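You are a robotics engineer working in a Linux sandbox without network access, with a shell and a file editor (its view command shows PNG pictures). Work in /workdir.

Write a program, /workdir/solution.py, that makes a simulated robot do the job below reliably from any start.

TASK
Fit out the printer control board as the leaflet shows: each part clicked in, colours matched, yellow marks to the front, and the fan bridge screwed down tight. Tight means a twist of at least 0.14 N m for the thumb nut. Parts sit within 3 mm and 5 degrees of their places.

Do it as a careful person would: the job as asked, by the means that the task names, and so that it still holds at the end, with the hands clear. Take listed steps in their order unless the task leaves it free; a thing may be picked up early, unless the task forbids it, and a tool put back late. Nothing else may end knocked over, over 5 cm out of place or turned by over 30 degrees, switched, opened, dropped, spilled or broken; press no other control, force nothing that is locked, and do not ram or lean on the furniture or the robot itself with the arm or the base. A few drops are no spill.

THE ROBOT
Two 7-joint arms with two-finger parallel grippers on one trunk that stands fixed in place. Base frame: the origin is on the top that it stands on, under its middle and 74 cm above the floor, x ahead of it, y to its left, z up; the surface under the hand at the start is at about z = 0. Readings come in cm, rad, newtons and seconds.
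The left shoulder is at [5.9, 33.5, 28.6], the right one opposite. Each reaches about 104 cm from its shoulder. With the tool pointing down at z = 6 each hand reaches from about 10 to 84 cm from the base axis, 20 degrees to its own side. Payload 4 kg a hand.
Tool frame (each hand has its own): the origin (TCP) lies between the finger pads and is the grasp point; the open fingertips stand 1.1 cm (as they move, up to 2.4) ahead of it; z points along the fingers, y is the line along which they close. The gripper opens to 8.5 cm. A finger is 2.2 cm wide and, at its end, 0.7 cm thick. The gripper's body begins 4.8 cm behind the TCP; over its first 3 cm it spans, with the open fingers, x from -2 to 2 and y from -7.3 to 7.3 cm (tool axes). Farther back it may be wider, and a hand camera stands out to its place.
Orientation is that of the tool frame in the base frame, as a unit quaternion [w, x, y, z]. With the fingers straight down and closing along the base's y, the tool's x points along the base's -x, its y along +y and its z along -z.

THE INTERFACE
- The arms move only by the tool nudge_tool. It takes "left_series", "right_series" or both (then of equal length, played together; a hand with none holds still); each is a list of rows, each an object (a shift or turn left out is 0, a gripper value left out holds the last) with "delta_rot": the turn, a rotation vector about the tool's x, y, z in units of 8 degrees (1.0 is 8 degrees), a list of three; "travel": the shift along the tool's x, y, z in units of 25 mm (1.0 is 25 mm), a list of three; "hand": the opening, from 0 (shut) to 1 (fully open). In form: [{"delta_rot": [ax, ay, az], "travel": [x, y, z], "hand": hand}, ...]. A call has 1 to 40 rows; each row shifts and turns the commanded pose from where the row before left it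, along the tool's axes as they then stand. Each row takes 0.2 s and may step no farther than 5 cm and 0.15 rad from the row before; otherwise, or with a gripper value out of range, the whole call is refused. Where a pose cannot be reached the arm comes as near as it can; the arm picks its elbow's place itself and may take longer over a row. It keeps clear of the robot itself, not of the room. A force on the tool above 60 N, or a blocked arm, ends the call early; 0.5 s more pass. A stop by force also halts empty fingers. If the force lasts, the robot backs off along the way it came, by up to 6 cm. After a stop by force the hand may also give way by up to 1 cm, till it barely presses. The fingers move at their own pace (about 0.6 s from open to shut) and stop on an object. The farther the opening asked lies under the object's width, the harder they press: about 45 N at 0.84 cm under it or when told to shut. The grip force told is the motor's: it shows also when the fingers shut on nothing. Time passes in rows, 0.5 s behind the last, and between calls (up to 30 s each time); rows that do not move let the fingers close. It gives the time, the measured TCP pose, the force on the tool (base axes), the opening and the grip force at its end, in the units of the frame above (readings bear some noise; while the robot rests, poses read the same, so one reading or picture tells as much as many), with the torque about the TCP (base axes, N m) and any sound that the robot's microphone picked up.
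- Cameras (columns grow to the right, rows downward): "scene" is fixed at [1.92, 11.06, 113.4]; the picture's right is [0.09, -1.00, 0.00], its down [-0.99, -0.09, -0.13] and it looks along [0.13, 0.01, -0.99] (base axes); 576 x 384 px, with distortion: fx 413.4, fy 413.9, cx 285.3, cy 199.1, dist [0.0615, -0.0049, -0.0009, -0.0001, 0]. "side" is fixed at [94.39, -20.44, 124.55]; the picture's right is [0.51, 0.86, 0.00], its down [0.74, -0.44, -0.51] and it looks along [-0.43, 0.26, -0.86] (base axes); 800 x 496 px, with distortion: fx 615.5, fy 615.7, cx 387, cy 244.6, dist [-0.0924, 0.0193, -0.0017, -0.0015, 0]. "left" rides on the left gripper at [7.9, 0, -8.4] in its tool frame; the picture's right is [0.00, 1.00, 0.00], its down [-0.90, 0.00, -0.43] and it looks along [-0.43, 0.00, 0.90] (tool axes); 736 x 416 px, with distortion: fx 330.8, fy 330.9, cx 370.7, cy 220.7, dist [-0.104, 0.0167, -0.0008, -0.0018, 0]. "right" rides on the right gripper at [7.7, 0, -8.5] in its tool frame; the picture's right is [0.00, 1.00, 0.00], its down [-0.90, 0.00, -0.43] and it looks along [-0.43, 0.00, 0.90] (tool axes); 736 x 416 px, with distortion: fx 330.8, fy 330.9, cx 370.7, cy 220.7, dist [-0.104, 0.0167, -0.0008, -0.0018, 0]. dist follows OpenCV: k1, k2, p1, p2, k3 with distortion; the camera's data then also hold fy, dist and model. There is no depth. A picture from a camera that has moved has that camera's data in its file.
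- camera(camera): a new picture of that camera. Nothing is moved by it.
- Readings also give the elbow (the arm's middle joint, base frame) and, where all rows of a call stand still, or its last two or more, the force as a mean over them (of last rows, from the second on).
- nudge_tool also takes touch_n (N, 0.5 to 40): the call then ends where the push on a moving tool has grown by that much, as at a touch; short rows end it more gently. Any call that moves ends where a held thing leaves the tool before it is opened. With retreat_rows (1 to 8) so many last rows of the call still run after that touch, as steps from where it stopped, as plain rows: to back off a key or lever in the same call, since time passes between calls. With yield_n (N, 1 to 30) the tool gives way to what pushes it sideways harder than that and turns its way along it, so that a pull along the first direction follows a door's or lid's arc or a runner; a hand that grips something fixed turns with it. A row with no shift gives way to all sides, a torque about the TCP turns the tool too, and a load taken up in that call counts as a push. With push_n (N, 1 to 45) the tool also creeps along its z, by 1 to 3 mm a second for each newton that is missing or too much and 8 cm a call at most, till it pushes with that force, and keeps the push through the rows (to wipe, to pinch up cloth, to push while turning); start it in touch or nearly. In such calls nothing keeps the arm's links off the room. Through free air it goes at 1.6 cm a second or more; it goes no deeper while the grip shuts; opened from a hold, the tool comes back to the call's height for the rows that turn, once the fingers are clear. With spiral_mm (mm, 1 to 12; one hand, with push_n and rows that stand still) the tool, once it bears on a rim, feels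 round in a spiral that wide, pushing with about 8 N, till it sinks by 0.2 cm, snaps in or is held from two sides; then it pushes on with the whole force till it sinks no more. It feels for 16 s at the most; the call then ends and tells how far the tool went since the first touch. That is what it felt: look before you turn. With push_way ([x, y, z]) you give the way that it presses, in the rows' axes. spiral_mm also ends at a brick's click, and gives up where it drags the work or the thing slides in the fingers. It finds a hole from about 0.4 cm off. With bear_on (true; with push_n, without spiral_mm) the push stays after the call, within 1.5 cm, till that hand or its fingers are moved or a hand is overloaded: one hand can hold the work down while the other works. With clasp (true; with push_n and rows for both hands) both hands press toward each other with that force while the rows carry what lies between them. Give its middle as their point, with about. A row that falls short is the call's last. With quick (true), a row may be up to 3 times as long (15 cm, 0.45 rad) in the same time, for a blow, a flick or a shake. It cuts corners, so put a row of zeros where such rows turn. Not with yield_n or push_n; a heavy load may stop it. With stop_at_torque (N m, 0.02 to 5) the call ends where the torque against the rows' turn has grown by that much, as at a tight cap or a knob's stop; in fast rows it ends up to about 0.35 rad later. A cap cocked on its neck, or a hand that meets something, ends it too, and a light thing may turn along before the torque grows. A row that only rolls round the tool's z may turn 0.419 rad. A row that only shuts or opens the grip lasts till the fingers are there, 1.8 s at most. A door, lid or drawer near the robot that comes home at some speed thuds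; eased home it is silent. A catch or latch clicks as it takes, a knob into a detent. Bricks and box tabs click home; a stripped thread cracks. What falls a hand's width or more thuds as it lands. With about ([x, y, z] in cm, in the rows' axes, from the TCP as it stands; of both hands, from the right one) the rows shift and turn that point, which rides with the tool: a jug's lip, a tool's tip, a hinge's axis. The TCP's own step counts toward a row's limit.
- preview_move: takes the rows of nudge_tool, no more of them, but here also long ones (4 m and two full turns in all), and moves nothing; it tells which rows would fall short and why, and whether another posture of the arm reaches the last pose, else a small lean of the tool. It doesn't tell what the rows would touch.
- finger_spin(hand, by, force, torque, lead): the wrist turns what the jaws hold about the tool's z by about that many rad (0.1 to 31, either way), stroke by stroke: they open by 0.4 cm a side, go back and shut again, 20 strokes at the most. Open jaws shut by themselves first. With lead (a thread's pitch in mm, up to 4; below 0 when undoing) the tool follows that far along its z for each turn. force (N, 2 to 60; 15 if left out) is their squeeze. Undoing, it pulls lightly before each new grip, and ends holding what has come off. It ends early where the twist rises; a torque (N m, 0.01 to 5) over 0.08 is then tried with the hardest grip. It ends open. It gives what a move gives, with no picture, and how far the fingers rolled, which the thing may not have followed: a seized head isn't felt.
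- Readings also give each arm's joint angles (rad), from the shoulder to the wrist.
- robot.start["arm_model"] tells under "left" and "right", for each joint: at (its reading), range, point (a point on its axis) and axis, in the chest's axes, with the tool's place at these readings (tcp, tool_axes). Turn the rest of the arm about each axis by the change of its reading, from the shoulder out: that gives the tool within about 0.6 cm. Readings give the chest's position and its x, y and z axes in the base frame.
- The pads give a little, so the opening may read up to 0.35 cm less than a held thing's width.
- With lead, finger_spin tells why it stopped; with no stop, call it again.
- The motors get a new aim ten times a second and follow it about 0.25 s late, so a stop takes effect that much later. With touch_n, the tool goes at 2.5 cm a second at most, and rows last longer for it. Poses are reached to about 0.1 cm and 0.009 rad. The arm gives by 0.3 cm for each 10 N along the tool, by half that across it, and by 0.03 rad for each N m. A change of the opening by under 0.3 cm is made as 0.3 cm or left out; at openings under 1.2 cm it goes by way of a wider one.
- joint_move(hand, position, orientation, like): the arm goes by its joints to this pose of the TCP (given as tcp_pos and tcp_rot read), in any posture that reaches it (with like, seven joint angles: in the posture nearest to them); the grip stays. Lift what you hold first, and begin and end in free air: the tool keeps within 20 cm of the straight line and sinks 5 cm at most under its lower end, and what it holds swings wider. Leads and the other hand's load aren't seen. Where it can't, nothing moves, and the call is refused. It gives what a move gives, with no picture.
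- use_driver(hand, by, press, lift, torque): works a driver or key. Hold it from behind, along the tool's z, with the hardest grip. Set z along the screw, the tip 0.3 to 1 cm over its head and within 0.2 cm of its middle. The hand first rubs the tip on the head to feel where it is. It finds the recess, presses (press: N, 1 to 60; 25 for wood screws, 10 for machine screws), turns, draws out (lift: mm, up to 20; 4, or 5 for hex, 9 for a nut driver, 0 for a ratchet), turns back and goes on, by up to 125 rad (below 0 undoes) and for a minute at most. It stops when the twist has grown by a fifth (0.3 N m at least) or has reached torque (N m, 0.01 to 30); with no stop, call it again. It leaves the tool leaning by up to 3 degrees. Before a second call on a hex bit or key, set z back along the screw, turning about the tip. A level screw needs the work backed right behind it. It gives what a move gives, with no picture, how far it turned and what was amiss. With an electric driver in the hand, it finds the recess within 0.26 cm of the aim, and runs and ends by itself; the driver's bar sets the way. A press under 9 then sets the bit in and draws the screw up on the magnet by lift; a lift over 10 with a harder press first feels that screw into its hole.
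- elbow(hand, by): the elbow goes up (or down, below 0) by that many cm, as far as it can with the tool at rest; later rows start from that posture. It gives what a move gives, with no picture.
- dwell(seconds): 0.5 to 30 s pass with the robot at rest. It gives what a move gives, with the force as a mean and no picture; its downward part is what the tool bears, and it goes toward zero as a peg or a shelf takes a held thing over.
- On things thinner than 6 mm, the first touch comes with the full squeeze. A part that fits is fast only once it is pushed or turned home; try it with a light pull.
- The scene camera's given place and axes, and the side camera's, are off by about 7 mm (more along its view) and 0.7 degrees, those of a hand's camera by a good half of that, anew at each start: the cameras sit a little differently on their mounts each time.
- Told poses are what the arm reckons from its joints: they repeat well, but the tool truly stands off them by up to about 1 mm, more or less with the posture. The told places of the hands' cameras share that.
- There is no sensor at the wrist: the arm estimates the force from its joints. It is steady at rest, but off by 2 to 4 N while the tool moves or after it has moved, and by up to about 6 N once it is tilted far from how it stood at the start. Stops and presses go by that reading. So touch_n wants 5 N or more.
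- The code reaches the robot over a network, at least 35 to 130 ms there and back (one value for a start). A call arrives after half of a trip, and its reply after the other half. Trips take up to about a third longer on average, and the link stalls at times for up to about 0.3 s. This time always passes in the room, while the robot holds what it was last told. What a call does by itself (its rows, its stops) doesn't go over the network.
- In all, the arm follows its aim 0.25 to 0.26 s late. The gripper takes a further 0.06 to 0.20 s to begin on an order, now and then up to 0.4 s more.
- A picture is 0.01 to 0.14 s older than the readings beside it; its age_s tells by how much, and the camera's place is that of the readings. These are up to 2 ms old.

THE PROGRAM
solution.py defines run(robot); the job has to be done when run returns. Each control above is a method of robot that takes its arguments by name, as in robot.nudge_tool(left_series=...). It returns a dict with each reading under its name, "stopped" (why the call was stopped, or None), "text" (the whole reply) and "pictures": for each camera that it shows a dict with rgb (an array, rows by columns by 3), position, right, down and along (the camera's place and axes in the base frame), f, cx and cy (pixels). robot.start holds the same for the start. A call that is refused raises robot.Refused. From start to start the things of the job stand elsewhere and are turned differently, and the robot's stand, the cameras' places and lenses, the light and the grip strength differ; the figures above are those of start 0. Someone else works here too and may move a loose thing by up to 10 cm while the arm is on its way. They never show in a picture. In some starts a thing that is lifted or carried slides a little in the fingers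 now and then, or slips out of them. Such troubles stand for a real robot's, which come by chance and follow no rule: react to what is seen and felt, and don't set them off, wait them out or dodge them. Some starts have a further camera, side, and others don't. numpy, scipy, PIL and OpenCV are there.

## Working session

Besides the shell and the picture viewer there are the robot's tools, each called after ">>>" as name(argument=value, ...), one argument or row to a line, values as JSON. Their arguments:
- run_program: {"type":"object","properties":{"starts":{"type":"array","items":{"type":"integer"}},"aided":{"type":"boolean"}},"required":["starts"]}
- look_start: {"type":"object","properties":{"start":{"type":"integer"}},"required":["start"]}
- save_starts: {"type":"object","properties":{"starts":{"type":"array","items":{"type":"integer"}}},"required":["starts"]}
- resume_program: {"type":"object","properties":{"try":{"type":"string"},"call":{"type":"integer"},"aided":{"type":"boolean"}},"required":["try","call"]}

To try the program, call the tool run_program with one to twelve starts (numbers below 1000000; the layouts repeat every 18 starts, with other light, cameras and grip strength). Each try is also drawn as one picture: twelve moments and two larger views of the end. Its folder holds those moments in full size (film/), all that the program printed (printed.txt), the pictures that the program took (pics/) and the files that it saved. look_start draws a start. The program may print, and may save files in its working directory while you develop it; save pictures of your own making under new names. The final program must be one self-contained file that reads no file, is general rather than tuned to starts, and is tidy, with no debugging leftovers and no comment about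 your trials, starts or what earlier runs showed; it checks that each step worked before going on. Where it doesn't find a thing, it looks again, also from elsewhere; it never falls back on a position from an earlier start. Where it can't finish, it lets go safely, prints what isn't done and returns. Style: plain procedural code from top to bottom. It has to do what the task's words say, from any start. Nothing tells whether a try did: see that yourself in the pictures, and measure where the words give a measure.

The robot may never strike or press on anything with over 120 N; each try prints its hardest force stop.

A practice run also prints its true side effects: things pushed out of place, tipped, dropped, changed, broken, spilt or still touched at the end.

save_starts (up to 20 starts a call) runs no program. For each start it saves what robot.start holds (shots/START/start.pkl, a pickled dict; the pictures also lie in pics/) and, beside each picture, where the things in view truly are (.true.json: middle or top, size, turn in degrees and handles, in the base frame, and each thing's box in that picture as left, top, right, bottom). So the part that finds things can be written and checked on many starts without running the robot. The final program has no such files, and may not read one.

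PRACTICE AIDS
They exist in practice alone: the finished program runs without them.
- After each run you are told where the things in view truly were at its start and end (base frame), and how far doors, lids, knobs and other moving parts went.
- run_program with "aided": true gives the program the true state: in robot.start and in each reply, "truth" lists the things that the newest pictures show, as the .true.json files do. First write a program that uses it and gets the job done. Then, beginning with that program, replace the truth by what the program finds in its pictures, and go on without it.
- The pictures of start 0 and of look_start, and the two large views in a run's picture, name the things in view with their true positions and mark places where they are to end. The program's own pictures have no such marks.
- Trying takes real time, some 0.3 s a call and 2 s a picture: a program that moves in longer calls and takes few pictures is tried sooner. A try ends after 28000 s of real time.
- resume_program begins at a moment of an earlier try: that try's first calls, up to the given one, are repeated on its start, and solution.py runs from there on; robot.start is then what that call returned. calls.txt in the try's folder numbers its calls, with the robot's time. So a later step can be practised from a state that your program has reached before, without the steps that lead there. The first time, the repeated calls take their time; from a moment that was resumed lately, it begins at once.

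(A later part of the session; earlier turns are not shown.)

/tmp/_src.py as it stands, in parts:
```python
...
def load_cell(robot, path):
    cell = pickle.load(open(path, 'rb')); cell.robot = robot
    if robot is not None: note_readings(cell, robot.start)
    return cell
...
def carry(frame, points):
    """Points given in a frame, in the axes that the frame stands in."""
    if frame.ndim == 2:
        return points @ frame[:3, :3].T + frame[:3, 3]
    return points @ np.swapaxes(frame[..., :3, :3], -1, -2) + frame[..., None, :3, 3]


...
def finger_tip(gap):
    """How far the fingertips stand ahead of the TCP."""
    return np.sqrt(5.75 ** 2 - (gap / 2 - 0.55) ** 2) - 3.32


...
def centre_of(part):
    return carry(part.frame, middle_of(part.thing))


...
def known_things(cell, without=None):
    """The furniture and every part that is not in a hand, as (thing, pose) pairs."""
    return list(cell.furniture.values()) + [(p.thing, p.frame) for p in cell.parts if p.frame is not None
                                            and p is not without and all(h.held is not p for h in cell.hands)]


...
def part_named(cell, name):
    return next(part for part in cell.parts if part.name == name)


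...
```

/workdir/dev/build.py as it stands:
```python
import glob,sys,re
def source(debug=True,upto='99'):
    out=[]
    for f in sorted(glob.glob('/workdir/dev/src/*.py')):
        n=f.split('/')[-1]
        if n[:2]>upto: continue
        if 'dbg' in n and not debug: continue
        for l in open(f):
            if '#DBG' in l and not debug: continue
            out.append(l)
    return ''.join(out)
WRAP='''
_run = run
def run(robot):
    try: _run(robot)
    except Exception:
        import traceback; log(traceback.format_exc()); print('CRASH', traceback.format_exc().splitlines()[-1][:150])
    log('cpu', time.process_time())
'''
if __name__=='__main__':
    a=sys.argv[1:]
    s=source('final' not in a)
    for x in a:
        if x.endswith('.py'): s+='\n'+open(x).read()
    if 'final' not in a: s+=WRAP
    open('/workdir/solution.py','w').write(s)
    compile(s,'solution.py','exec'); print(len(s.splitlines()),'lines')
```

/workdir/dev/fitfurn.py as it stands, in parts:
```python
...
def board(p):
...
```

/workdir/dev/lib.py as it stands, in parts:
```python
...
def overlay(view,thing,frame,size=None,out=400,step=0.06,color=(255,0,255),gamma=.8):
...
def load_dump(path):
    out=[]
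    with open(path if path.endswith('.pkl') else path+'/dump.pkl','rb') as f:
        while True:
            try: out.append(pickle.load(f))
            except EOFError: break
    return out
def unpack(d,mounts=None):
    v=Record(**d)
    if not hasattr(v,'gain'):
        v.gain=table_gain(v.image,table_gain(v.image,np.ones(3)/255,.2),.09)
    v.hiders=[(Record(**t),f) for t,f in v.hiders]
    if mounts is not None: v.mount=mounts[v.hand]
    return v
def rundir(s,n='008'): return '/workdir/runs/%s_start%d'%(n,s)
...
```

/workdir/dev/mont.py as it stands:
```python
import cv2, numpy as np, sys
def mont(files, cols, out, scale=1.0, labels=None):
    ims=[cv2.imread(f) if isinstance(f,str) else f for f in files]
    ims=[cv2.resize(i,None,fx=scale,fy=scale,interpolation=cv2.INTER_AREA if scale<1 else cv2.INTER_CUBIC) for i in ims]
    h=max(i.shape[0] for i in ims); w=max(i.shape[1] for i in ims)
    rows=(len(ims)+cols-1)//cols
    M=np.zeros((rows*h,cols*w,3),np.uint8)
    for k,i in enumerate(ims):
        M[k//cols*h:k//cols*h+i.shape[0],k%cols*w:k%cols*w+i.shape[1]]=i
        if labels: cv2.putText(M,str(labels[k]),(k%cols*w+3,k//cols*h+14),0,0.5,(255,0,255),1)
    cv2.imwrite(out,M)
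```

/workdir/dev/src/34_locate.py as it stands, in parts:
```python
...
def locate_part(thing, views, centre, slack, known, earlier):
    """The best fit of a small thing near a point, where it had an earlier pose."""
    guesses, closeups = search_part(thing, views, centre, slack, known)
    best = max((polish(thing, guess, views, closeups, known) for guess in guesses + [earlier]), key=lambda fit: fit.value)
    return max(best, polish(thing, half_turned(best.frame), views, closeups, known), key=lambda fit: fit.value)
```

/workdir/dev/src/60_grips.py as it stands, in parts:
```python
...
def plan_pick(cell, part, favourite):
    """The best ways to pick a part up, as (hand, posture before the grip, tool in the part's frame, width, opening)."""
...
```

View /workdir/runs/011_start54/film.png

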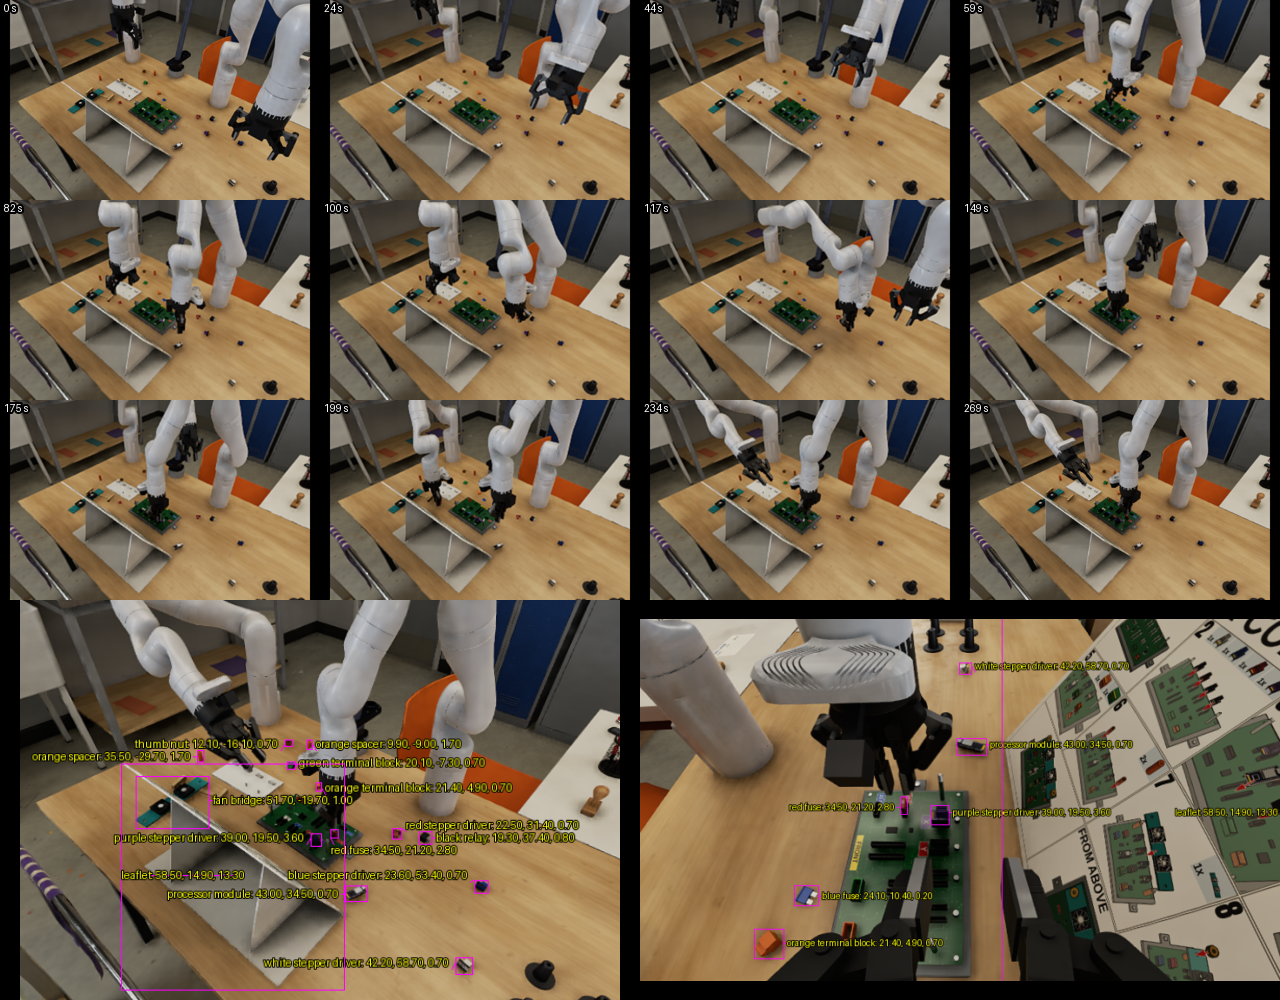

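```bash
cd /workdir/dev; cat lib.py; ls ../runs/011_start54/pics | head -60; sed -n 50,75p ../runs/011_start54/calls.txt
```

```text
import sys,pickle,time,json,glob,os
sys.path.insert(0,'/workdir/dev')
from build import source
open('/tmp/_src.py','w').write(source())
exec(compile(source(),'/tmp/_src.py','exec'))
from mont import mont
np.set_printoptions(precision=3,suppress=True,linewidth=170)
def Rq(q): return Rotation.from_quat([q[1],q[2],q[3],q[0]]).as_matrix()
def bgr(im): return np.ascontiguousarray((im if im.dtype==np.uint8 else (np.clip(im,0,1)*255).astype(np.uint8))[:,:,::-1])
def overlay(view,thing,frame,size=None,out=400,step=0.06,color=(255,0,255),gamma=.8):
    cam=camera_pose(view); eye=cam[:3,3]
    s,pl,_=edge_points(thing,carry(inverse(frame),eye),step)
    P=carry(frame,thing.middle[s]+thing.half[s]*pl)
    vis=paint_along(thing,frame,eye,unit(P-eye),view.hiders)[0]>np.linalg.norm(P-eye,axis=1)-.03
    px,d=project(view,P); ok=in_picture(view,px,d,-20); px,vis=(px[ok],vis[ok]) if ok.any() else (px,vis)
    c=(px.min(0)+px.max(0))/2; w=size or (px.max(0)-px.min(0)).max()*1.35+10
    k=out/w; M=np.array([[-k,0,out/2+k*c[0]],[0,-k,out/2+k*c[1]]])
    im=cv2.warpAffine(bgr((view.image/255.)**gamma),M,(out,out),flags=cv2.INTER_CUBIC)
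    for u in px[vis]@M[:,:2].T+M[:,2]:
        if 0<=u[0]<out-1 and 0<=u[1]<out-1: im[int(round(u[1])),int(round(u[0]))]=color
    return im
def load_dump(path):
    out=[]
    with open(path if path.endswith('.pkl') else path+'/dump.pkl','rb') as f:
        while True:
            try: out.append(pickle.load(f))
            except EOFError: break
    return out
def unpack(d,mounts=None):
    v=Record(**d)
    if not hasattr(v,'gain'):
        v.gain=table_gain(v.image,table_gain(v.image,np.ones(3)/255,.2),.09)
    v.hiders=[(Record(**t),f) for t,f in v.hiders]
    if mounts is not None: v.mount=mounts[v.hand]
    return v
def rundir(s,n='008'): return '/workdir/runs/%s_start%d'%(n,s)
def crop(v,p,size,out=260):
    px,d=project(v,np.array([p],float)); c=px[0]; k=out/(330.8/d[0]*size); M=np.array([[-k,0,out/2+k*c[0]],[0,-k,out/2+k*c[1]]])
    return cv2.warpAffine(bgr(v.image),M,(out,out),flags=cv2.INTER_CUBIC)
def log(*a): print(' '.join(np.array2string(x, precision=3, suppress_small=True, max_line_width=200) if isinstance(x, np.ndarray) else ('%.2f' % x if isinstance(x, (float, np.floating)) else str(x)) for x in a))
def dump(*a): pass
def load_views(s,n='008',mounts=None):
    hands=[Record(name=h,mount=np.zeros(6) if mounts is None else mounts[k].copy()) for k,h in enumerate(('left','right'))]
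    V=[unpack(d,{h.name:h.mount for h in hands}) for nm,c,d in load_dump(rundir(s,n)) if nm=='view']
    if not hasattr(V[0],'tool'):
        for h in hands:
            d=np.array([inverse(v.read)@v.told for v in V if v.hand==h.name]); h.camera=pose(Rotation.from_matrix(d[:,:3,:3]).mean().as_matrix(),np.median(d[:,:3,3],0))
            for v in V:
                if v.hand==h.name: v.tool=v.told@inverse(h.camera); v.hiders=[(finger_shape(v.gap),v.tool)]
    return hands,V
def yaw_of(F): return np.arctan2(F[1,0],F[0,0])/DEG
def kind_shape(n):
    w=n.split()
    if 'driver' in n: return driver_shape(w[0])
    if 'relay' in n: return relay_shape()
    if 'processor' in n: return processor_shape()
    if 'fuse' in n: return fuse_shape(w[0])
    if 'terminal' in n: return terminal_shape(w[0],2.03 if w[0]=='green' else 1.51)
    if 'spacer' in n: return ring_shape('orange',3.4,1.3)
    if 'nut' in n: return ring_shape('brass',1.3,2.18)
    if 'fan' in n: return bridge_shape()
def tilt_of(F): return np.arccos(np.clip(F[2,2],-1,1))/DEG

def ortho(v,F,x,y,z,res=.04):
    g=np.stack(np.meshgrid(np.arange(*x,res),np.arange(y[1],y[0],-res),[z]),-1)[:,:,0]
    return bgr(sample(v.image,project(v,carry(F,g))[0]).astype(np.uint8))

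def load_run(s,n,name='studied'):
    cell=load_cell(None,rundir(s,n)+'/%s.pkl'%name)
    V=[unpack(d,{h.name:h.mount for h in cell.hands}) for nm,c,d in load_dump(rundir(s,n)) if nm=='view']
    return cell,V
def show_map(M,on): return np.stack([np.clip(128+60*layer(M,'pale'),0,255),np.clip(80+60*layer(M,'vague'),0,255),on*90],-1).astype(np.uint8)[::-1,::-1].transpose(1,0,2).copy()
063_right.json
063_right.png
069_left.json
069_left.png
072_left.json
072_left.png
076_left.json
076_left.png
089_left.json
089_left.png
092_left.json
092_left.png
098_right.json
098_right.png
105_right.json
105_right.png
113_left.json
113_left.png
115_left.json
115_left.png
124_right.json
124_right.png
125_left.json
125_left.png
132_left.json
132_left.png
136_left.json
136_left.png
162_left.json
162_left.png
165_left.json
165_left.png
169_right.json
169_right.png
174_right.json
174_right.png
177_right.json
177_right.png
185_right.json
185_right.png
200_left.json
200_left.png
202_left.json
202_left.png
209_right.json
209_right.png
210_left.json
210_left.png
216_left.json
216_left.png
219_left.json
219_left.png
246_left.json
246_left.png
249_left.json
249_left.png
50 71.9 s preview_move
51 77.1 s nudge_tool
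52 77.1 s camera
53 78.4 s preview_move
54 80.2 s nudge_tool
55 80.3 s preview_move
56 82.4 s nudge_tool
57 82.4 s camera
58 82.6 s preview_move
59 84.1 s nudge_tool
60 84.1 s camera
61 85.8 s preview_move
62 87.5 s nudge_tool
63 87.5 s camera
64 88.8 s nudge_tool
65 90.4 s nudge_tool
66 91.9 s nudge_tool
67 93.0 s nudge_tool
68 94.2 s nudge_tool
69 95.3 s nudge_tool
70 96.3 s nudge_tool
71 97.6 s nudge_tool
72 98.0 s preview_move
73 99.5 s nudge_tool
74 99.5 s camera
75 99.7 s preview_move
```

```bash
cd /workdir/dev; cat src/33_find.py src/35_scene.py src/40_arm.py | head -430; sed -n 1,40p src/32_regions.py | head -5; grep -n "def gain_over" -A12 src/*.py
```

```text
# ---------------------------------------------------------------- finding things

GRID_STEP = 0.5
GRID = np.stack(np.meshgrid(np.arange(-10, 70, GRID_STEP), np.arange(-68, 86, GRID_STEP), [0.8]), -1)[:, :, 0]
FLAT = np.array([1, 1, 0, 0, 0, 1])


def gain_over(view, pixel, paint):
    """How much better each paint explains the pixels than the paints that are expected there."""
    odds = paint_odds(sample(view.image, pixel) * view.gain).reshape(len(paint), -1)
    expected = 0.8 * odds[np.arange(len(odds)), paint] + 0.2 * odds[:, VAGUE]
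    return np.clip(np.log(0.95 * odds + 0.05 * odds[:, VAGUE:VAGUE + 1]) - np.log(expected)[:, None], -3, 3)


def table_map(views, known):
    """The mean evidence for each paint over a grid just above the table.

    Pale wood hardly differs from the table in colour, so its evidence is that of a light ridge."""
    total, count = 0, 0.7
    for view in views:
        eye = camera_pose(view)[:3, 3]
        pixel, depth = project(view, GRID)
        seen = in_picture(view, pixel, depth, 1).ravel()
        away = (GRID - eye).reshape(-1, 3)
        reach, paint = np.zeros(len(away)), np.full(len(away), VAGUE)
        reach[seen], paint[seen], _ = paint_along(TABLE, pose(), eye, unit(away[seen]), view.hiders + known)
        weight = ((reach > np.linalg.norm(away, axis=1) - 2) * unit(away)[:, 2] ** 2).astype(np.float32)
        gain = np.maximum(gain_over(view, pixel, paint), -1)
        light = np.log(sample(view.image, pixel).sum(2) + 20)
        wooden = cv2.erode(((gain[:, VAGUE] < 0.5) & (paint == WOOD)).reshape(light.shape) * 1.0, np.ones((5, 5)))
        gain[:, PALE] = (wooden * np.clip(20 * (light - cv2.GaussianBlur(light, (0, 0), 1.6)), -2, 2)).ravel()
        total, count = total + weight[:, None] * gain, count + weight[:, None]
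    return (total / count).reshape(GRID.shape[:2] + (-1,))


def table_extent(evidence_map):
    """The cells of the grid that lie within the table's edges."""
    wood = cv2.erode((evidence_map[..., VAGUE] < -0.3).astype(np.uint8), np.ones((3, 3)))
    outline = max(cv2.findContours(wood, cv2.RETR_EXTERNAL, cv2.CHAIN_APPROX_SIMPLE)[0], key=cv2.contourArea)
    corners = cv2.boxPoints(cv2.minAreaRect(outline)).round().astype(np.int32)
    return cv2.fillConvexPoly(np.zeros_like(wood), corners, 1).astype(bool)


def tops_of(level, apart, count):
    """The cells of the highest local maxima of a map."""
    window = np.ones((2 * int(apart / GRID_STEP) + 1,) * 2)
    rows, columns = np.nonzero((level == cv2.dilate(level, window)) & (level > 0.1))
    return sorted(zip(rows, columns), key=lambda cell: -level[cell])[:count]


def stamp(level, thing, paint, angles, count):
    """The level poses in which the thing's paint, seen from above, best matches a map."""
    size = int(np.linalg.norm(np.abs(bounds(thing)).max(0)[:2]) / GRID_STEP) + 4
    line = np.arange(-size, size + 1) * GRID_STEP
    above = np.stack(np.meshgrid(line, line, [50.0]), -1).reshape(-1, 3)
    scores = []
    for angle in angles:
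        solid = cast(thing, above @ turn(angle * Z), np.tile(-Z, (len(above), 1)))[1].reshape(len(line), -1)
        around = cv2.dilate((solid >= 0) * 1.0, np.ones((5, 5))) * (solid < 0)
        kernel = (solid >= 0) * (thing.paint[solid] == PAINT_NAMES.index(paint)) - 0.7 * around
        scores.append(cv2.filter2D(level.astype(np.float32), -1, kernel, borderType=cv2.BORDER_CONSTANT))
    scores = np.array(scores)
    return [pose(turn(angles[scores[:, row, column].argmax()] * Z), GRID[row, column] * [1, 1, 0])
            for row, column in tops_of(scores.max(0), 6, count)]


def layer(evidence_map, *paints):
    return evidence_map[..., [PAINT_NAMES.index(p) for p in paints]].max(2).astype(np.float32)


def best_views(views, point, known, count):
    """The views that show a point best."""
    worth = []
    for view in views:
        eye = camera_pose(view)[:3, 3]
        points = point + np.array([[0, 0, 0], [1, 1, 0], [1, -1, 0], [-1, 1, 0], [-1, -1, 0]]) * 0.8
        reach = paint_along(TABLE, pose(), eye, unit(points - eye), view.hiders + known)[0]
        distance = np.linalg.norm(point - eye)
        worth.append((in_picture(view, *project(view, points), 4) & (reach > distance - 3.5)).mean() ** 2 / distance)
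    return [views[k] for k in np.argsort(worth)[::-1][:count] if worth[k] > 0.1 * max(worth)]


def yaws(count, full=2 * np.pi):
    return turn(np.arange(count)[:, None] * full / count * Z)


def scorer(thing, views, centre, radius, known):
    closeups = [evidence(view, centre, radius, known) for view in views]
    return lambda frames: region_score(thing, frames, closeups)[0]


def match_board(view, frame, slack):
    """The board's edges matched in one view, whose camera may be off by the slack; None if they don't fit."""
    score = scorer(BOARD, [view], frame[:3, 3], 16, [])
    frame = climb(score, frame[None].copy(), np.zeros(3), FLAT * slack * [1, 1, 0, 0, 0, 0.03], 1, 6, 5)[0][0]
    frame, matches = fit_edges(BOARD, frame, [view], (5, 4, 3, 2), 0.3, (1, 1, 1, 0.02, 0.02, 0.05))
    if matches and len(matches[0].weight) > 150 and edge_agreement(matches, frame) > 0.35:
        return matches[0]
    return None


def match_fingers(view):
    """The fingers' edges matched in a view, from the best of several first guesses."""
    fingers, bare = view.hiders[0][0], Record(**{**vars(view), "hiders": []})
    score = scorer(fingers, [bare], view.tool[:3, 3], 8, [])
    frame = climb(score, view.tool[None].copy(), np.zeros(3), [0.4, 0.4, 0.4, 0, 0, 0], 1, 6, 5)[0][0]
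    ray = unit(frame[:3, 3] - view.told[:3, 3])
    fits = [fit_edges(fingers, pose(at=by * ray) @ frame, [bare], (9, 6, 4, 3, 2), 0.15, (1, 1, 1, 0.01, 0.01, 0.01))
            for by in (-0.4, 0.4, 1.2)]
    frame, matches = max(fits, key=lambda fit: edge_agreement(fit[1], fit[0]))
    return matches[0] if edge_agreement(matches, frame) > 0.4 else None


def calibrate(hands, views, board):
    """Correct the hand cameras' mounts from the fingers and the board; gives the board's pose."""
    showing = [v for v in views if in_picture(v, *project(v, board[:3, 3]), 0)]
    on_board = [m for m in (match_board(v, board, 0.7) for v in showing) if m]
    on_fingers = [m for m in map(match_fingers, views[::2]) if m]
    names = [hand.name for hand in hands]

    def errors(value):
        frame = board @ twist(value[12:])
        return np.concatenate([
            edge_errors(m, frame if k < len(on_board) else m.view.tool,
                        m.view.told @ twist(value[6 * names.index(m.view.hand):][:6]))
            for k, m in enumerate(on_board + on_fingers)])

    value = np.r_[hands[0].mount, hands[1].mount, np.zeros(6)]
    spread = np.r_[np.tile([0.5, 0.5, 0.5, 0.01, 0.01, 0.01], 2), 2, 2, 0.004, 1e-5, 1e-5, 0.1]
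    weight = np.concatenate([0.2 * m.weight for m in on_board] + [m.weight for m in on_fingers])
    for scale in (10, 3, 1.2):
        value = solve(errors, weight, value, spread, scale)
    hands[0].mount[:], hands[1].mount[:] = value[:6], value[6:12]
    log("calibrate", len(on_board), len(showing), len(on_fingers), value, [round(float(np.median(np.abs(edge_errors(m, board @ twist(value[12:]), camera_pose(m.view))))), 1) for m in on_board], [round(float(np.median(np.abs(edge_errors(m, m.view.tool, camera_pose(m.view))))), 1) for m in on_fingers])  #DBG
    return board @ twist(value[12:])


HALF_TURN = np.arange(0, 180, 4) * DEG


def best_level_fit(thing, frames, views, known, lean=pose()):
    """Refine guesses for a thing that stands level by its edges. Gives the best and how well its edges agree."""
    fits = [(None, 0.0)]
    for frame in frames:
        showing = best_views(views, frame[:3, 3], known, 6)
        frame, matches = fit_edges(thing, frame @ lean, showing, (7, 4, 2, 2), 0.4,
                                   FLAT * [1, 1, 0, 0, 0, 0.1] + 1e-5, np.eye(3), known)
        fits.append((frame @ inverse(lean), edge_agreement(matches, frame)))
    return max(fits, key=lambda fit: fit[1])


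def find_board(views, evidence_map):
    """The board's pose to about a centimetre, or None."""
    found = [(100, None)]
    for frame in stamp(layer(evidence_map, "board"), BOARD, "board", HALF_TURN, 3):
        frame = shift(z=BOARD_HEIGHT) @ frame
        score = scorer(BOARD, best_views(views, frame[:3, 3], [], 4), frame[:3, 3], 18, [])
        frames, values = climb(score, np.array([frame, half_turned(frame)]), np.zeros(3), FLAT * [1, 1, 0, 0, 0, 0.05], 2)
        found.append((values[0], frames[0]))
    log("board", [round(f[0]) for f in found])  #DBG
    return max(found, key=lambda f: f[0])[1]


def find_leaflet(views, evidence_map, board):
    """The pose of the leaflet's foot, which stands behind the board and faces it."""
    front = shape([box("vague", 0, 4, 0, 0.5, 42, 8), box("open", 0, 14, 0, 0.5, 48, 12)])
    behind = np.abs(carry(inverse(board), GRID) - 25 * Y).max(2) < 40
    angles = np.arctan2(board[1, 0], board[0, 0]) + np.arange(-12, 13, 1.5) * DEG
    frames = stamp(np.clip(layer(evidence_map, "vague"), -1, 1) * behind, front, "vague", angles, 2)
    return best_level_fit(LEAFLET, [f @ shift(x) for f in frames for x in (-0.8, 0, 0.8)], views, [], LEAFLET_LEAN)


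def locate_bridge(thing, views, evidence_map, known):
    """The best fit of the fan bridge, which may lie askew on something, or None."""
    middle, fits = middle_of(thing), []
    for frame in stamp(layer(evidence_map, "teal"), thing, "teal", HALF_TURN, 1):
        views = best_views(views, carry(frame, middle), known, 5)
        closeups = [evidence(view, carry(frame, middle), 13, known) for view in views]
        starts = np.array([frame @ pose(turn(a * X), z * Z) for a in (-0.4, 0, 0.4) for z in (0.2, 1.4)])
        frames = climb(lambda f: region_score(thing, f, closeups)[0], starts, middle, [0.5] * 3 + [0.1, 0.1, 0.05], 3)[0]
        fits += [judge(thing, *fit_edges(thing, f, views, (5, 3, 2, 2), 0.25, known=known), closeups) for f in frames]
    return max(fits, key=lambda fit: fit.value, default=None)


def leftover(thing, frame, views, known):
    """The area close around a fitted part, in its own usual area, that neither it nor the known things explain."""
    centre, radius = carry(frame, middle_of(thing)), np.linalg.norm(np.subtract(*bounds(thing))) / 2 + 0.9
    areas = [np.clip(evidence(v, centre, radius, known + [(thing, frame)]).gain[:, VAGUE] - 0.5, 0, 1).mean() for v in views]
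    return np.median(areas) * 4 * radius ** 2 / surface_of(thing)[2].sum(1).mean()


def worth(thing, fit, views, known):
    """How convincing a fit is as a whole; the real part gets about 2 or more."""
    return fit.amount * (0.3 + fit.edges) * max(0.0, 1 - leftover(thing, fit.frame, views, known))


def find_parts(parts, views, evidence_map, known):
    """Give each of the small parts the best fitting place at which none of the others fits better."""
    found = []
    for thing in {id(p.thing): p.thing for p in parts}.values():
        main = PAINT_NAMES[thing.paint[0]]
        plain = main in ("white", "navy", "black")
        level = np.maximum(layer(evidence_map, main, "black" if plain else main), 0)
        level = cv2.GaussianBlur(level, (0, 0), 1.2) - 1.3 * cv2.GaussianBlur(level, (0, 0), 4)
        for cell in tops_of(level, 1.5, 12 if plain else 5):
            showing = best_views(views, GRID[cell], known, 3)
            guesses, closeups = search_part(thing, showing, GRID[cell], 0.8, known) if showing else ([], [])
            if guesses and judge(thing, guesses[0], [], closeups).colours > 0.5 and \
                    leftover(thing, guesses[0], showing, known) < 1.2:
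                fit = polish(thing, guesses[0], showing, closeups, known)
                found.append((worth(thing, fit, showing, known), thing, fit.frame))
    for value, thing, frame in sorted(found, key=lambda f: -f[0]):
        waiting = [p for p in parts if p.thing is thing and p.frame is None]
        taken = any(np.linalg.norm(centre_of(p) - carry(frame, middle_of(thing))) < 1.1
                    for p in parts if p.frame is not None)
        log("   candidate", [p.name for p in parts if p.thing is thing][0], value, carry(frame, middle_of(thing)), "" if waiting and not taken else "spare") if value > 1.5 and not taken else None  #DBG
        if waiting and not taken and value > 1.5:
            waiting[0].frame = frame


def centre_of(part):
    return carry(part.frame, middle_of(part.thing))


def find_clutter(views, evidence_map, known):
    """Whatever else stands on the table, as columns as high as no view sees the table through them."""
    foreign = layer(evidence_map, "vague") > 0.5
    for thing, frame in known:
        foreign[foreign] = distance_to(thing, carry(inverse(frame), GRID[foreign])) > 1.2
    heights = np.zeros(foreign.shape, np.float32)
    if foreign.any():
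        columns = GRID[foreign][:, None] + np.outer(np.arange(0, 28, 1.5), Z)
        solid = np.ones(columns.shape[:2], bool)
        for view in views:
            pixel, depth = project(view, columns)
            odds = paint_odds(sample(view.image, pixel) * view.gain)
            solid &= ~(in_picture(view, pixel, depth, 1) & (odds[..., WOOD] > 2 * odds[..., VAGUE]))
        heights[foreign] = 1.5 * solid.cumprod(1).sum(1)
    heights *= cv2.morphologyEx(np.sign(heights), cv2.MORPH_OPEN, np.ones((3, 3)))
    heights, places = cv2.dilate(heights, np.ones((3, 3)))[1::3, 1::3], GRID[1::3, 1::3]
    count, labels = cv2.connectedComponents((heights > 0).astype(np.uint8))
    return [(shape([box("vague", x, y, 0, height + 0.8, 1.5, 1.5)
                    for (x, y, _), height in zip(places[labels == k], heights[labels == k])]), pose())
            for k in range(1, count)]


# ---------------------------------------------------------------- the arms

FULL_GAP = 8.5
ARM_BALLS = [(1, 1, 3, 0.0, 7.0)] + [(1, 1, 3, t, 6.3) for t in (0.12, 0.24, 0.36, 0.48)] + \
    [(2, 1, 3, t, 6.0) for t in (0.6, 0.73, 0.86)] + [(3, 3, 5, 0.0, 7.2)] + \
    [(3, 3, 5, t, 5.6) for t in (0.17, 0.33)] + [(4, 3, 5, t, 4.9) for t in (0.47, 0.6, 0.73, 0.86)] + \
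    [(5, 5, 6, 0.0, 5.9), (5, 5, 6, 0.25, 5.2), (5, 5, 6, 0.5, 4.4), (6, 5, 6, 0.75, 4.4)]
UPPER_ARM, WRIST = 7, 15
HAND_BALLS = np.array([(0, 0, -14.8, 4.4), (0, 0, -12, 4.4), (0, 1.9, -8.3, 2.9), (0, -1.9, -8.3, 2.9),
                       (0, 0, -6.2, 2.3), (8.1, 0, -9.6, 2.6), (5.4, 0, -11, 1.5), (-4.1, 0, -9, 2.1),
                       (-4.1, 0, -10.9, 2.1)] + [(5.5, y, -14.8, 2.6) for y in (-3, -1, 1, 3)])


def make_hand(name, start):
    model = start["arm_model"][name]
    chest = pose(np.array(start["chest axes"], float).T, np.array(start["chest position"], float))
    points = carry(chest, np.array(model["point"], float))
    link, first, last, share, radius = (np.array(column) for column in zip(*ARM_BALLS))
    tool_axes = Rotation.from_matrix(np.array(model["tool_axes"], float).T).as_matrix()
    return Record(name=name, axes=unit(np.array(model["axis"], float)) @ chest[:3, :3].T, points=points,
                  at=np.array(model["at"], float), limits=np.array(model["range"], float).T,
                  home=chest @ pose(tool_axes, np.array(model["tcp"], float)), side=np.sign(points[0, 1]),
                  ball_link=link, ball_radius=radius,
                  ball_home=points[first] + share[:, None] * (points[last] - points[first]),
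                  mount=np.zeros(6), gains=[], held=None)


def link_frames(hand, joints):
    rots = turn(hand.axes * (joints - hand.at)[..., None])
    steps = pose(rots, hand.points - (rots @ hand.points[..., None])[..., 0])
    return np.stack(list(itertools.accumulate(np.swapaxes(steps, 0, 1), np.matmul)), 1)


def tool_at(hand, joints):
    return link_frames(hand, np.atleast_2d(joints))[:, 6] @ hand.home


def strain(hand, joints):
    """How near each joint is to an end of its range: 0 when far, -1 or 1 at the lower or upper end."""
    zone = np.array([0.8, 0.5, 0.8, 0.4, 0.8, 0.4, 0.6])
    return np.clip(1 - (hand.limits[1] - joints) / zone, 0, 2) - np.clip(1 - (joints - hand.limits[0]) / zone, 0, 2)


def solve_arm(hand, targets, seeds, rounds=12, wrap=False):
    """Joint angles near the seeds that put the tool at the targets, and whether they do."""
    joints = np.array(seeds, float)
    for step in range(rounds + 1):
        frames = link_frames(hand, joints)
        tool = frames[:, 6] @ hand.home
        error = np.c_[(targets[:, :3, 3] - tool[:, :3, 3]) / 30,
                      turn_vector(targets[:, :3, :3] @ np.swapaxes(tool[:, :3, :3], 1, 2))]
        size = np.linalg.norm(error, axis=1, keepdims=True)
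        if step == rounds:
            return joints, (size[:, 0] < 0.004) & (np.abs(strain(hand, joints)).max(1) < 0.85)
        axes = (frames[..., :3, :3] @ hand.axes[..., None])[..., 0]
        points = (frames[..., :3, :3] @ hand.points[..., None])[..., 0] + frames[..., :3, 3]
        slope = np.concatenate([np.cross(axes, tool[:, None, :3, 3] - points) / 30, axes], 2)
        ease = -0.2 * strain(hand, joints) * (step < rounds - 3)
        want = error * np.minimum(1, 0.8 / (size + 1e-9)) - (ease[:, None] @ slope)[:, 0]
        square = np.swapaxes(slope, 1, 2) @ slope + (1e-4 + 0.03 * np.minimum(size, 1))[..., None] * np.eye(6)
        joints = joints + ease + (slope @ np.linalg.solve(square, want[..., None]))[..., 0]
        if wrap:
            joints[:, ::2] = (joints[:, ::2] + np.pi) % (2 * np.pi) - np.pi
        joints[:, 1::2] = np.clip(joints[:, 1::2], *hand.limits[:, 1::2])


def postures(hand, targets, kinds=4):
    """Several postures for each target: the target's index and the joint angles of each."""
    if not hasattr(hand, "seeds"):
        random = np.random.default_rng(0)
        seeds = random.uniform([-2.6, -0.5, -1.6, 0.3, -2.2, -1.9, 0], [2.6, 1.5, 1.6, 2.5, 2.2, 1.9, 0], (30000, 7))
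        frames = link_frames(hand, seeds)
        hand.seeds = seeds[carry(frames[:, 2], hand.points[3:4])[:, 0, 2] > 45]
        hand.seed_tools = tool_at(hand, hand.seeds)
    keys = [np.c_[t[:, :3, 3] - 31 * t[:, :3, 2], 25 * t[:, :3, 2]] for t in (targets, hand.seed_tools)]
    apart = (keys[1] ** 2).sum(1) - 2 * keys[0] @ keys[1].T + 25 * (hand.seeds[:, [2, 4]] ** 2).sum(1)
    nearest = np.argpartition(apart, kinds - 1, axis=1)[:, :kinds - 1]
    seeds = np.concatenate([np.tile(hand.joints, (len(targets), 1, 1)), hand.seeds[nearest]], 1).reshape(-1, 7)
    index = np.repeat(np.arange(len(targets)), kinds)
    rest = np.swapaxes(tool_at(hand, seeds)[:, :3, :3], 1, 2) @ targets[index, :3, :3]
    roll = np.arctan2(rest[:, 1, 0] - rest[:, 0, 1], rest[:, 0, 0] + rest[:, 1, 1])
    seeds[:, 6] += roll * np.sign(hand.axes[6] @ hand.home[:3, 2])
    joints, reached = solve_arm(hand, targets[index], seeds, 16, wrap=True)
    return index[reached], joints[reached]


def hand_balls(gap, held=None):
    """Balls (x, y, z, radius) in the tool's frame that cover the hand and what it holds."""
    tip, face = finger_tip(gap), gap / 2
    finger = [(x, face + 0.35, tip - 0.35 - 0.6 * k, 0.35) for x in (-0.75, -0.25, 0.25, 0.75) for k in range(6)]
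    finger += [(x, face + y, tip, 0) for x in (-1.1, -0.37, 0.37, 1.1) for y in (0, 0.7)]
    finger += [(x, face + 0.95, tip - 1.0 - 0.7 * k, 0.4) for x in (-0.38, 0.38) for k in range(4)]
    finger += [(x, face + y, tip - z, r) for x in (-0.7, 0.7)
               for y, z, r in ((0.9, 4.5, 1.1), (2.3, 4.9, 1.1), (0.3, 6.5, 1.4))]
    finger += [(0, (face + 2.6) * (1 - t) + 5.6 * t, (tip - 5) * (1 - t) - 6.8 * t, 1.9) for t in (0.35, 0.7, 1)]
    balls = [HAND_BALLS, finger, np.array(finger) * [1, -1, 1, 1]]
    if held is not None:
        thing, in_hand = held
        balls.append(np.c_[carry(in_hand, hull_points(thing)), np.full(len(hull_points(thing)), 0.05)])
    return np.concatenate(balls)


def hull_points(thing):
    """A few points spread over the thing's edges."""
    if "hull" not in thing.cache:
        solid, place, _ = edge_points(thing, 50 * X, 0.25)
        points = thing.middle[solid] + thing.half[solid] * place
        chosen = list(np.unique((points @ sphere_points(40).T).argmax(0)))
        apart = np.linalg.norm(points[:, None] - points[chosen], axis=2).min(1)
        while apart.max() > 0.5 and len(chosen) < 70:
            chosen.append(apart.argmax())
            apart = np.minimum(apart, np.linalg.norm(points - points[chosen[-1]], axis=1))
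        thing.cache["hull"] = points[chosen]
    return thing.cache["hull"]


def load_of(hand):
    return None if hand.held is None else (hand.held.thing, hand.held.in_hand)


def arm_balls(hand, joints, balls):
    """Middles (postures x balls x 3) and radii of the balls that cover the arm, then the hand."""
    frames = link_frames(hand, np.atleast_2d(joints))
    links = frames[:, hand.ball_link]
    middles = (links[..., :3, :3] @ hand.ball_home[..., None])[..., 0] + links[..., :3, 3]
    return (np.concatenate([middles, carry(frames[:, 6] @ hand.home, balls[:, :3])], 1),
            np.r_[hand.ball_radius, balls[:, 3]])


def room_clearance(things, middles, radii, table=True, limit=4.0):
    """The least distance (up to the limit) from each set of balls to the table and the things."""
    flat, flat_radii = middles.reshape(-1, 3), np.tile(radii, len(middles))
    least = np.minimum(flat[:, 2] - flat_radii, limit) if table else np.full(len(flat), limit)
    lows = flat[:, 2] - flat_radii - least
    for thing, frame in things:
        low, high = bounds(thing)
        near = np.flatnonzero(lows < frame[2, 3] + np.maximum(frame[2, :3] * low, frame[2, :3] * high).sum())
        local = (flat[near] - frame[:3, 3]) @ frame[:3, :3]
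        inside = (np.abs(local - (low + high) / 2) - (high - low) / 2).max(1) - flat_radii[near] < least[near]
        near = near[inside]
        if len(near):
            least[near] = np.minimum(least[near], distance_to(thing, local[inside]) - flat_radii[near])
    return least.reshape(len(middles), -1).min(1)


def ball_clearance(middles, radii, others, other_radii):
    """The least distance between two sets of balls, set by set."""
    a, b = middles.astype(np.float32), others.astype(np.float32)
    square = (a * a).sum(2)[:, :, None] + (b * b).sum(2)[:, None] - 2 * a @ np.swapaxes(b, 1, 2)
    return (np.sqrt(np.maximum(square, 0)) - (radii[:, None] + other_radii).astype(np.float32)).min((1, 2))


def arm_clearance(hand, joints, balls, things, other_arm=None):
    middles, radii = arm_balls(hand, joints, balls)
    own_foot = hand.points[0] + np.outer([-12, -8, -4, 0, 4, 8], Z)
    least = np.minimum.reduce([
        room_clearance(things, middles[:, 2:], radii[2:]),
        ball_clearance(middles[:, WRIST:], radii[WRIST:], middles[:, :UPPER_ARM], radii[:UPPER_ARM]),
        ball_clearance(middles[:, WRIST:], radii[WRIST:], own_foot[None], np.full(6, 4.9))])
    if other_arm is not None:
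        least = np.minimum(least, ball_clearance(middles, radii, *other_arm))
    return least


def arm_shapes(hand):
    """Rods that stand for an arm's links where they hide things from a camera."""
    frames = link_frames(hand, hand.joints[None])[0]
    chain = [carry(frames[k], hand.points[k]) for k in (1, 3, 5)] + [carry(hand.tool, -12 * Z)]
    return [(shape([rod("vague", 0, 0, -4, np.linalg.norm(b - a) + 4, width)]), pose(turn_onto(Z, unit(b - a)), a))
            for a, b, width in zip(chain, chain[1:], (12, 10.5, 9))]


def directions_index(ways):
    """The cell of a 24 x 12 grid on the sphere that each direction falls into."""
    around = (np.arctan2(ways[..., 1], ways[..., 0]) / (2 * np.pi) % 1 * 24).astype(int) % 24
src/33_find.py:10:def gain_over(view, pixel, paint):
src/33_find.py-11-    """How much better each paint explains the pixels than the paints that are expected there."""
src/33_find.py-12-    odds = paint_odds(sample(view.image, pixel) * view.gain).reshape(len(paint), -1)
src/33_find.py-13-    expected = 0.8 * odds[np.arange(len(odds)), paint] + 0.2 * odds[:, VAGUE]
src/33_find.py-14-    return np.clip(np.log(0.95 * odds + 0.05 * odds[:, VAGUE:VAGUE + 1]) - np.log(expected)[:, None], -3, 3)
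src/33_find.py-15-
src/33_find.py-16-
src/33_find.py-17-def table_map(views, known):
src/33_find.py-18-    """The mean evidence for each paint over a grid just above the table.
src/33_find.py-19-
src/33_find.py-20-    Pale wood hardly differs from the table in colour, so its evidence is that of a light ridge."""
src/33_find.py-21-    total, count = 0, 0.7
src/33_find.py-22-    for view in views:
```

```bash
cd /workdir/dev; cat > show11.py <<'E'
from lib import *
cell=load_cell(None,rundir(54,'010')+'/studied.pkl')
D=load_dump(rundir(54,'011'))
M={h.name:h.mount for h in cell.hands}
V=[unpack(d,M) for n,c,d in D if n=='view']
print([(i,v.hand,v.tag,v.gap) for i,v in enumerate(V)])
P=part_named(cell,'processor module')
fit=locate_part(P.thing,V[:2],centre_of(P),.7,known_things(cell,P),P.frame)
ims=[]
for v in V[:3]:
    ims+= [overlay(v,P.thing,fit.frame,out=420), overlay(v,P.thing,fit.frame,out=420,step=50)]
mont(ims,3,'/tmp/a.png',1)
E
python3 show11.py
```

```text
[(0, 'left', 'processor module', 8.51), (1, 'left', 'processor module', 8.51), (2, 'left', 'processor module', 8.51), (3, 'left', 'purple stepper driver', 2.91), (4, 'left', 'purple stepper driver', 2.91), (5, 'right', 'purple stepper driver', 8.51), (6, 'right', 'purple stepper driver', 2.03), (7, 'left', 'purple stepper driver', 3.71), (8, 'left', 'purple stepper driver', 3.71), (9, 'right', 'purple stepper driver', 3.28), (10, 'left', 'purple stepper driver', 1.2), (11, 'left', 'purple stepper driver', 1.2), (12, 'left', 'purple stepper driver', 1.2), (13, 'left', 'purple stepper driver', 1.2), (14, 'left', 'purple stepper driver', 2.08), (15, 'right', 'red fuse', 3.28), (16, 'right', 'red fuse', 3.28), (17, 'right', 'red fuse', 3.28), (18, 'right', 'red fuse', 1.84), (19, 'left', 'red fuse', 3.01), (20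, 'left', 'red fuse', 3.01), (21, 'right', 'red fuse', 3.12), (22, 'left', 'red fuse', 0.51), (23, 'left', 'red fuse', 0.51), (24, 'left', 'red fuse', 0.51), (25, 'left', 'red fuse', 0.51), (26, 'left', 'red fuse', 1.41)]
```

View /tmp/a.png

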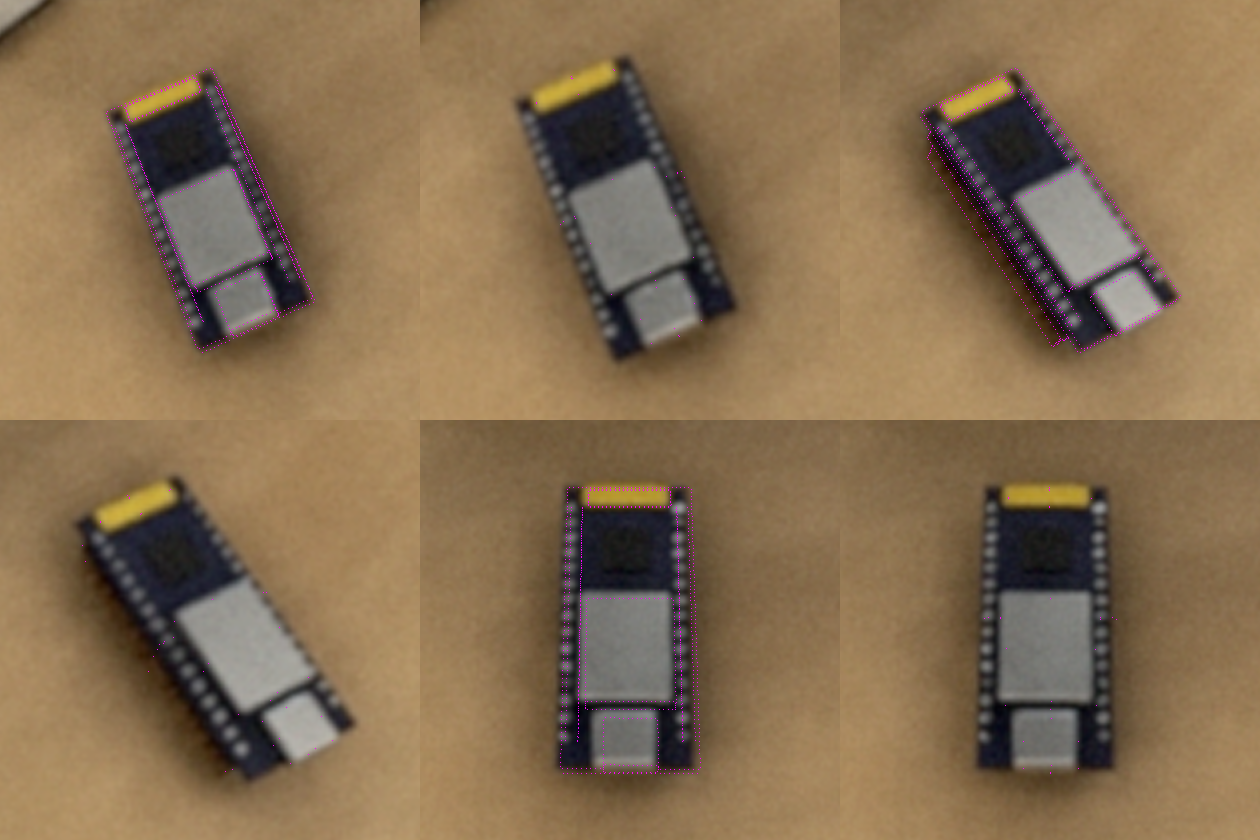

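```bash
cd /workdir/dev; cat >> show11.py <<'E'
for p in cell.parts: p.failed_grips=[]
P.frame=fit.frame
print(fit.frame)
for c in plan_pick(cell,P,cell.hands[0])[:3]:
    print(c[2][:3,3], c[3], carry(c[2],finger_tip(c[3])*Z))
Pd=part_named(cell,'purple stepper driver')
held=[d for n,c,d in D if n=='held']
ims=[]
for v,h in zip([V[6],V[10],V[11],V[12],V[13]],[held[0],held[1],held[2],held[3],held[3]]):
    F=v.tool@h['in_hand']
    ims+=[overlay(v,Pd.thing,F,size=130,out=420)]
ims+=[overlay(V[14],Pd.thing,cell.board@Pd.place,size=130,out=420)]
mont(ims,3,'/tmp/a.png',1)
E
python3 show11.py
```

```text
[(0, 'left', 'processor module', 8.51), (1, 'left', 'processor module', 8.51), (2, 'left', 'processor module', 8.51), (3, 'left', 'purple stepper driver', 2.91), (4, 'left', 'purple stepper driver', 2.91), (5, 'right', 'purple stepper driver', 8.51), (6, 'right', 'purple stepper driver', 2.03), (7, 'left', 'purple stepper driver', 3.71), (8, 'left', 'purple stepper driver', 3.71), (9, 'right', 'purple stepper driver', 3.28), (10, 'left', 'purple stepper driver', 1.2), (11, 'left', 'purple stepper driver', 1.2), (12, 'left', 'purple stepper driver', 1.2), (13, 'left', 'purple stepper driver', 1.2), (14, 'left', 'purple stepper driver', 2.08), (15, 'right', 'red fuse', 3.28), (16, 'right', 'red fuse', 3.28), (17, 'right', 'red fuse', 3.28), (18, 'right', 'red fuse', 1.84), (19, 'left', 'red fuse', 3.01), (20, 'left', 'red fuse', 3.01), (21, 'right', 'red fuse', 3.12), (22, 'left', 'red fuse', 0.51), (23, 'left', 'red fuse', 0.51), (24, 'left', 'red fuse', 0.51), (25, 'left', 'red fuse', 0.51), (26, 'left', 'red fuse', 1.41)]
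[[ 0.314 -0.95   0.    43.073]
 [ 0.95   0.314 -0.    34.29 ]
 [ 0.     0.     1.     0.6  ]
 [ 0.     0.     0.     1.   ]]
   pick plan left value 7.21 hold 0.59 direct 5.00 pass 0.00 w 4.45 5.55 lean 0.00 jaw [ 0. -1. -0.] way [-0.  0. -1.] 51
[0.    0.023 1.745] 4.4450016 [-0.     0.023 -0.437]
[0.    0.023 1.745] 4.4450016 [-0.     0.023 -0.437]
[0.    0.023 1.745] 4.4450016 [-0.     0.023 -0.437]
```

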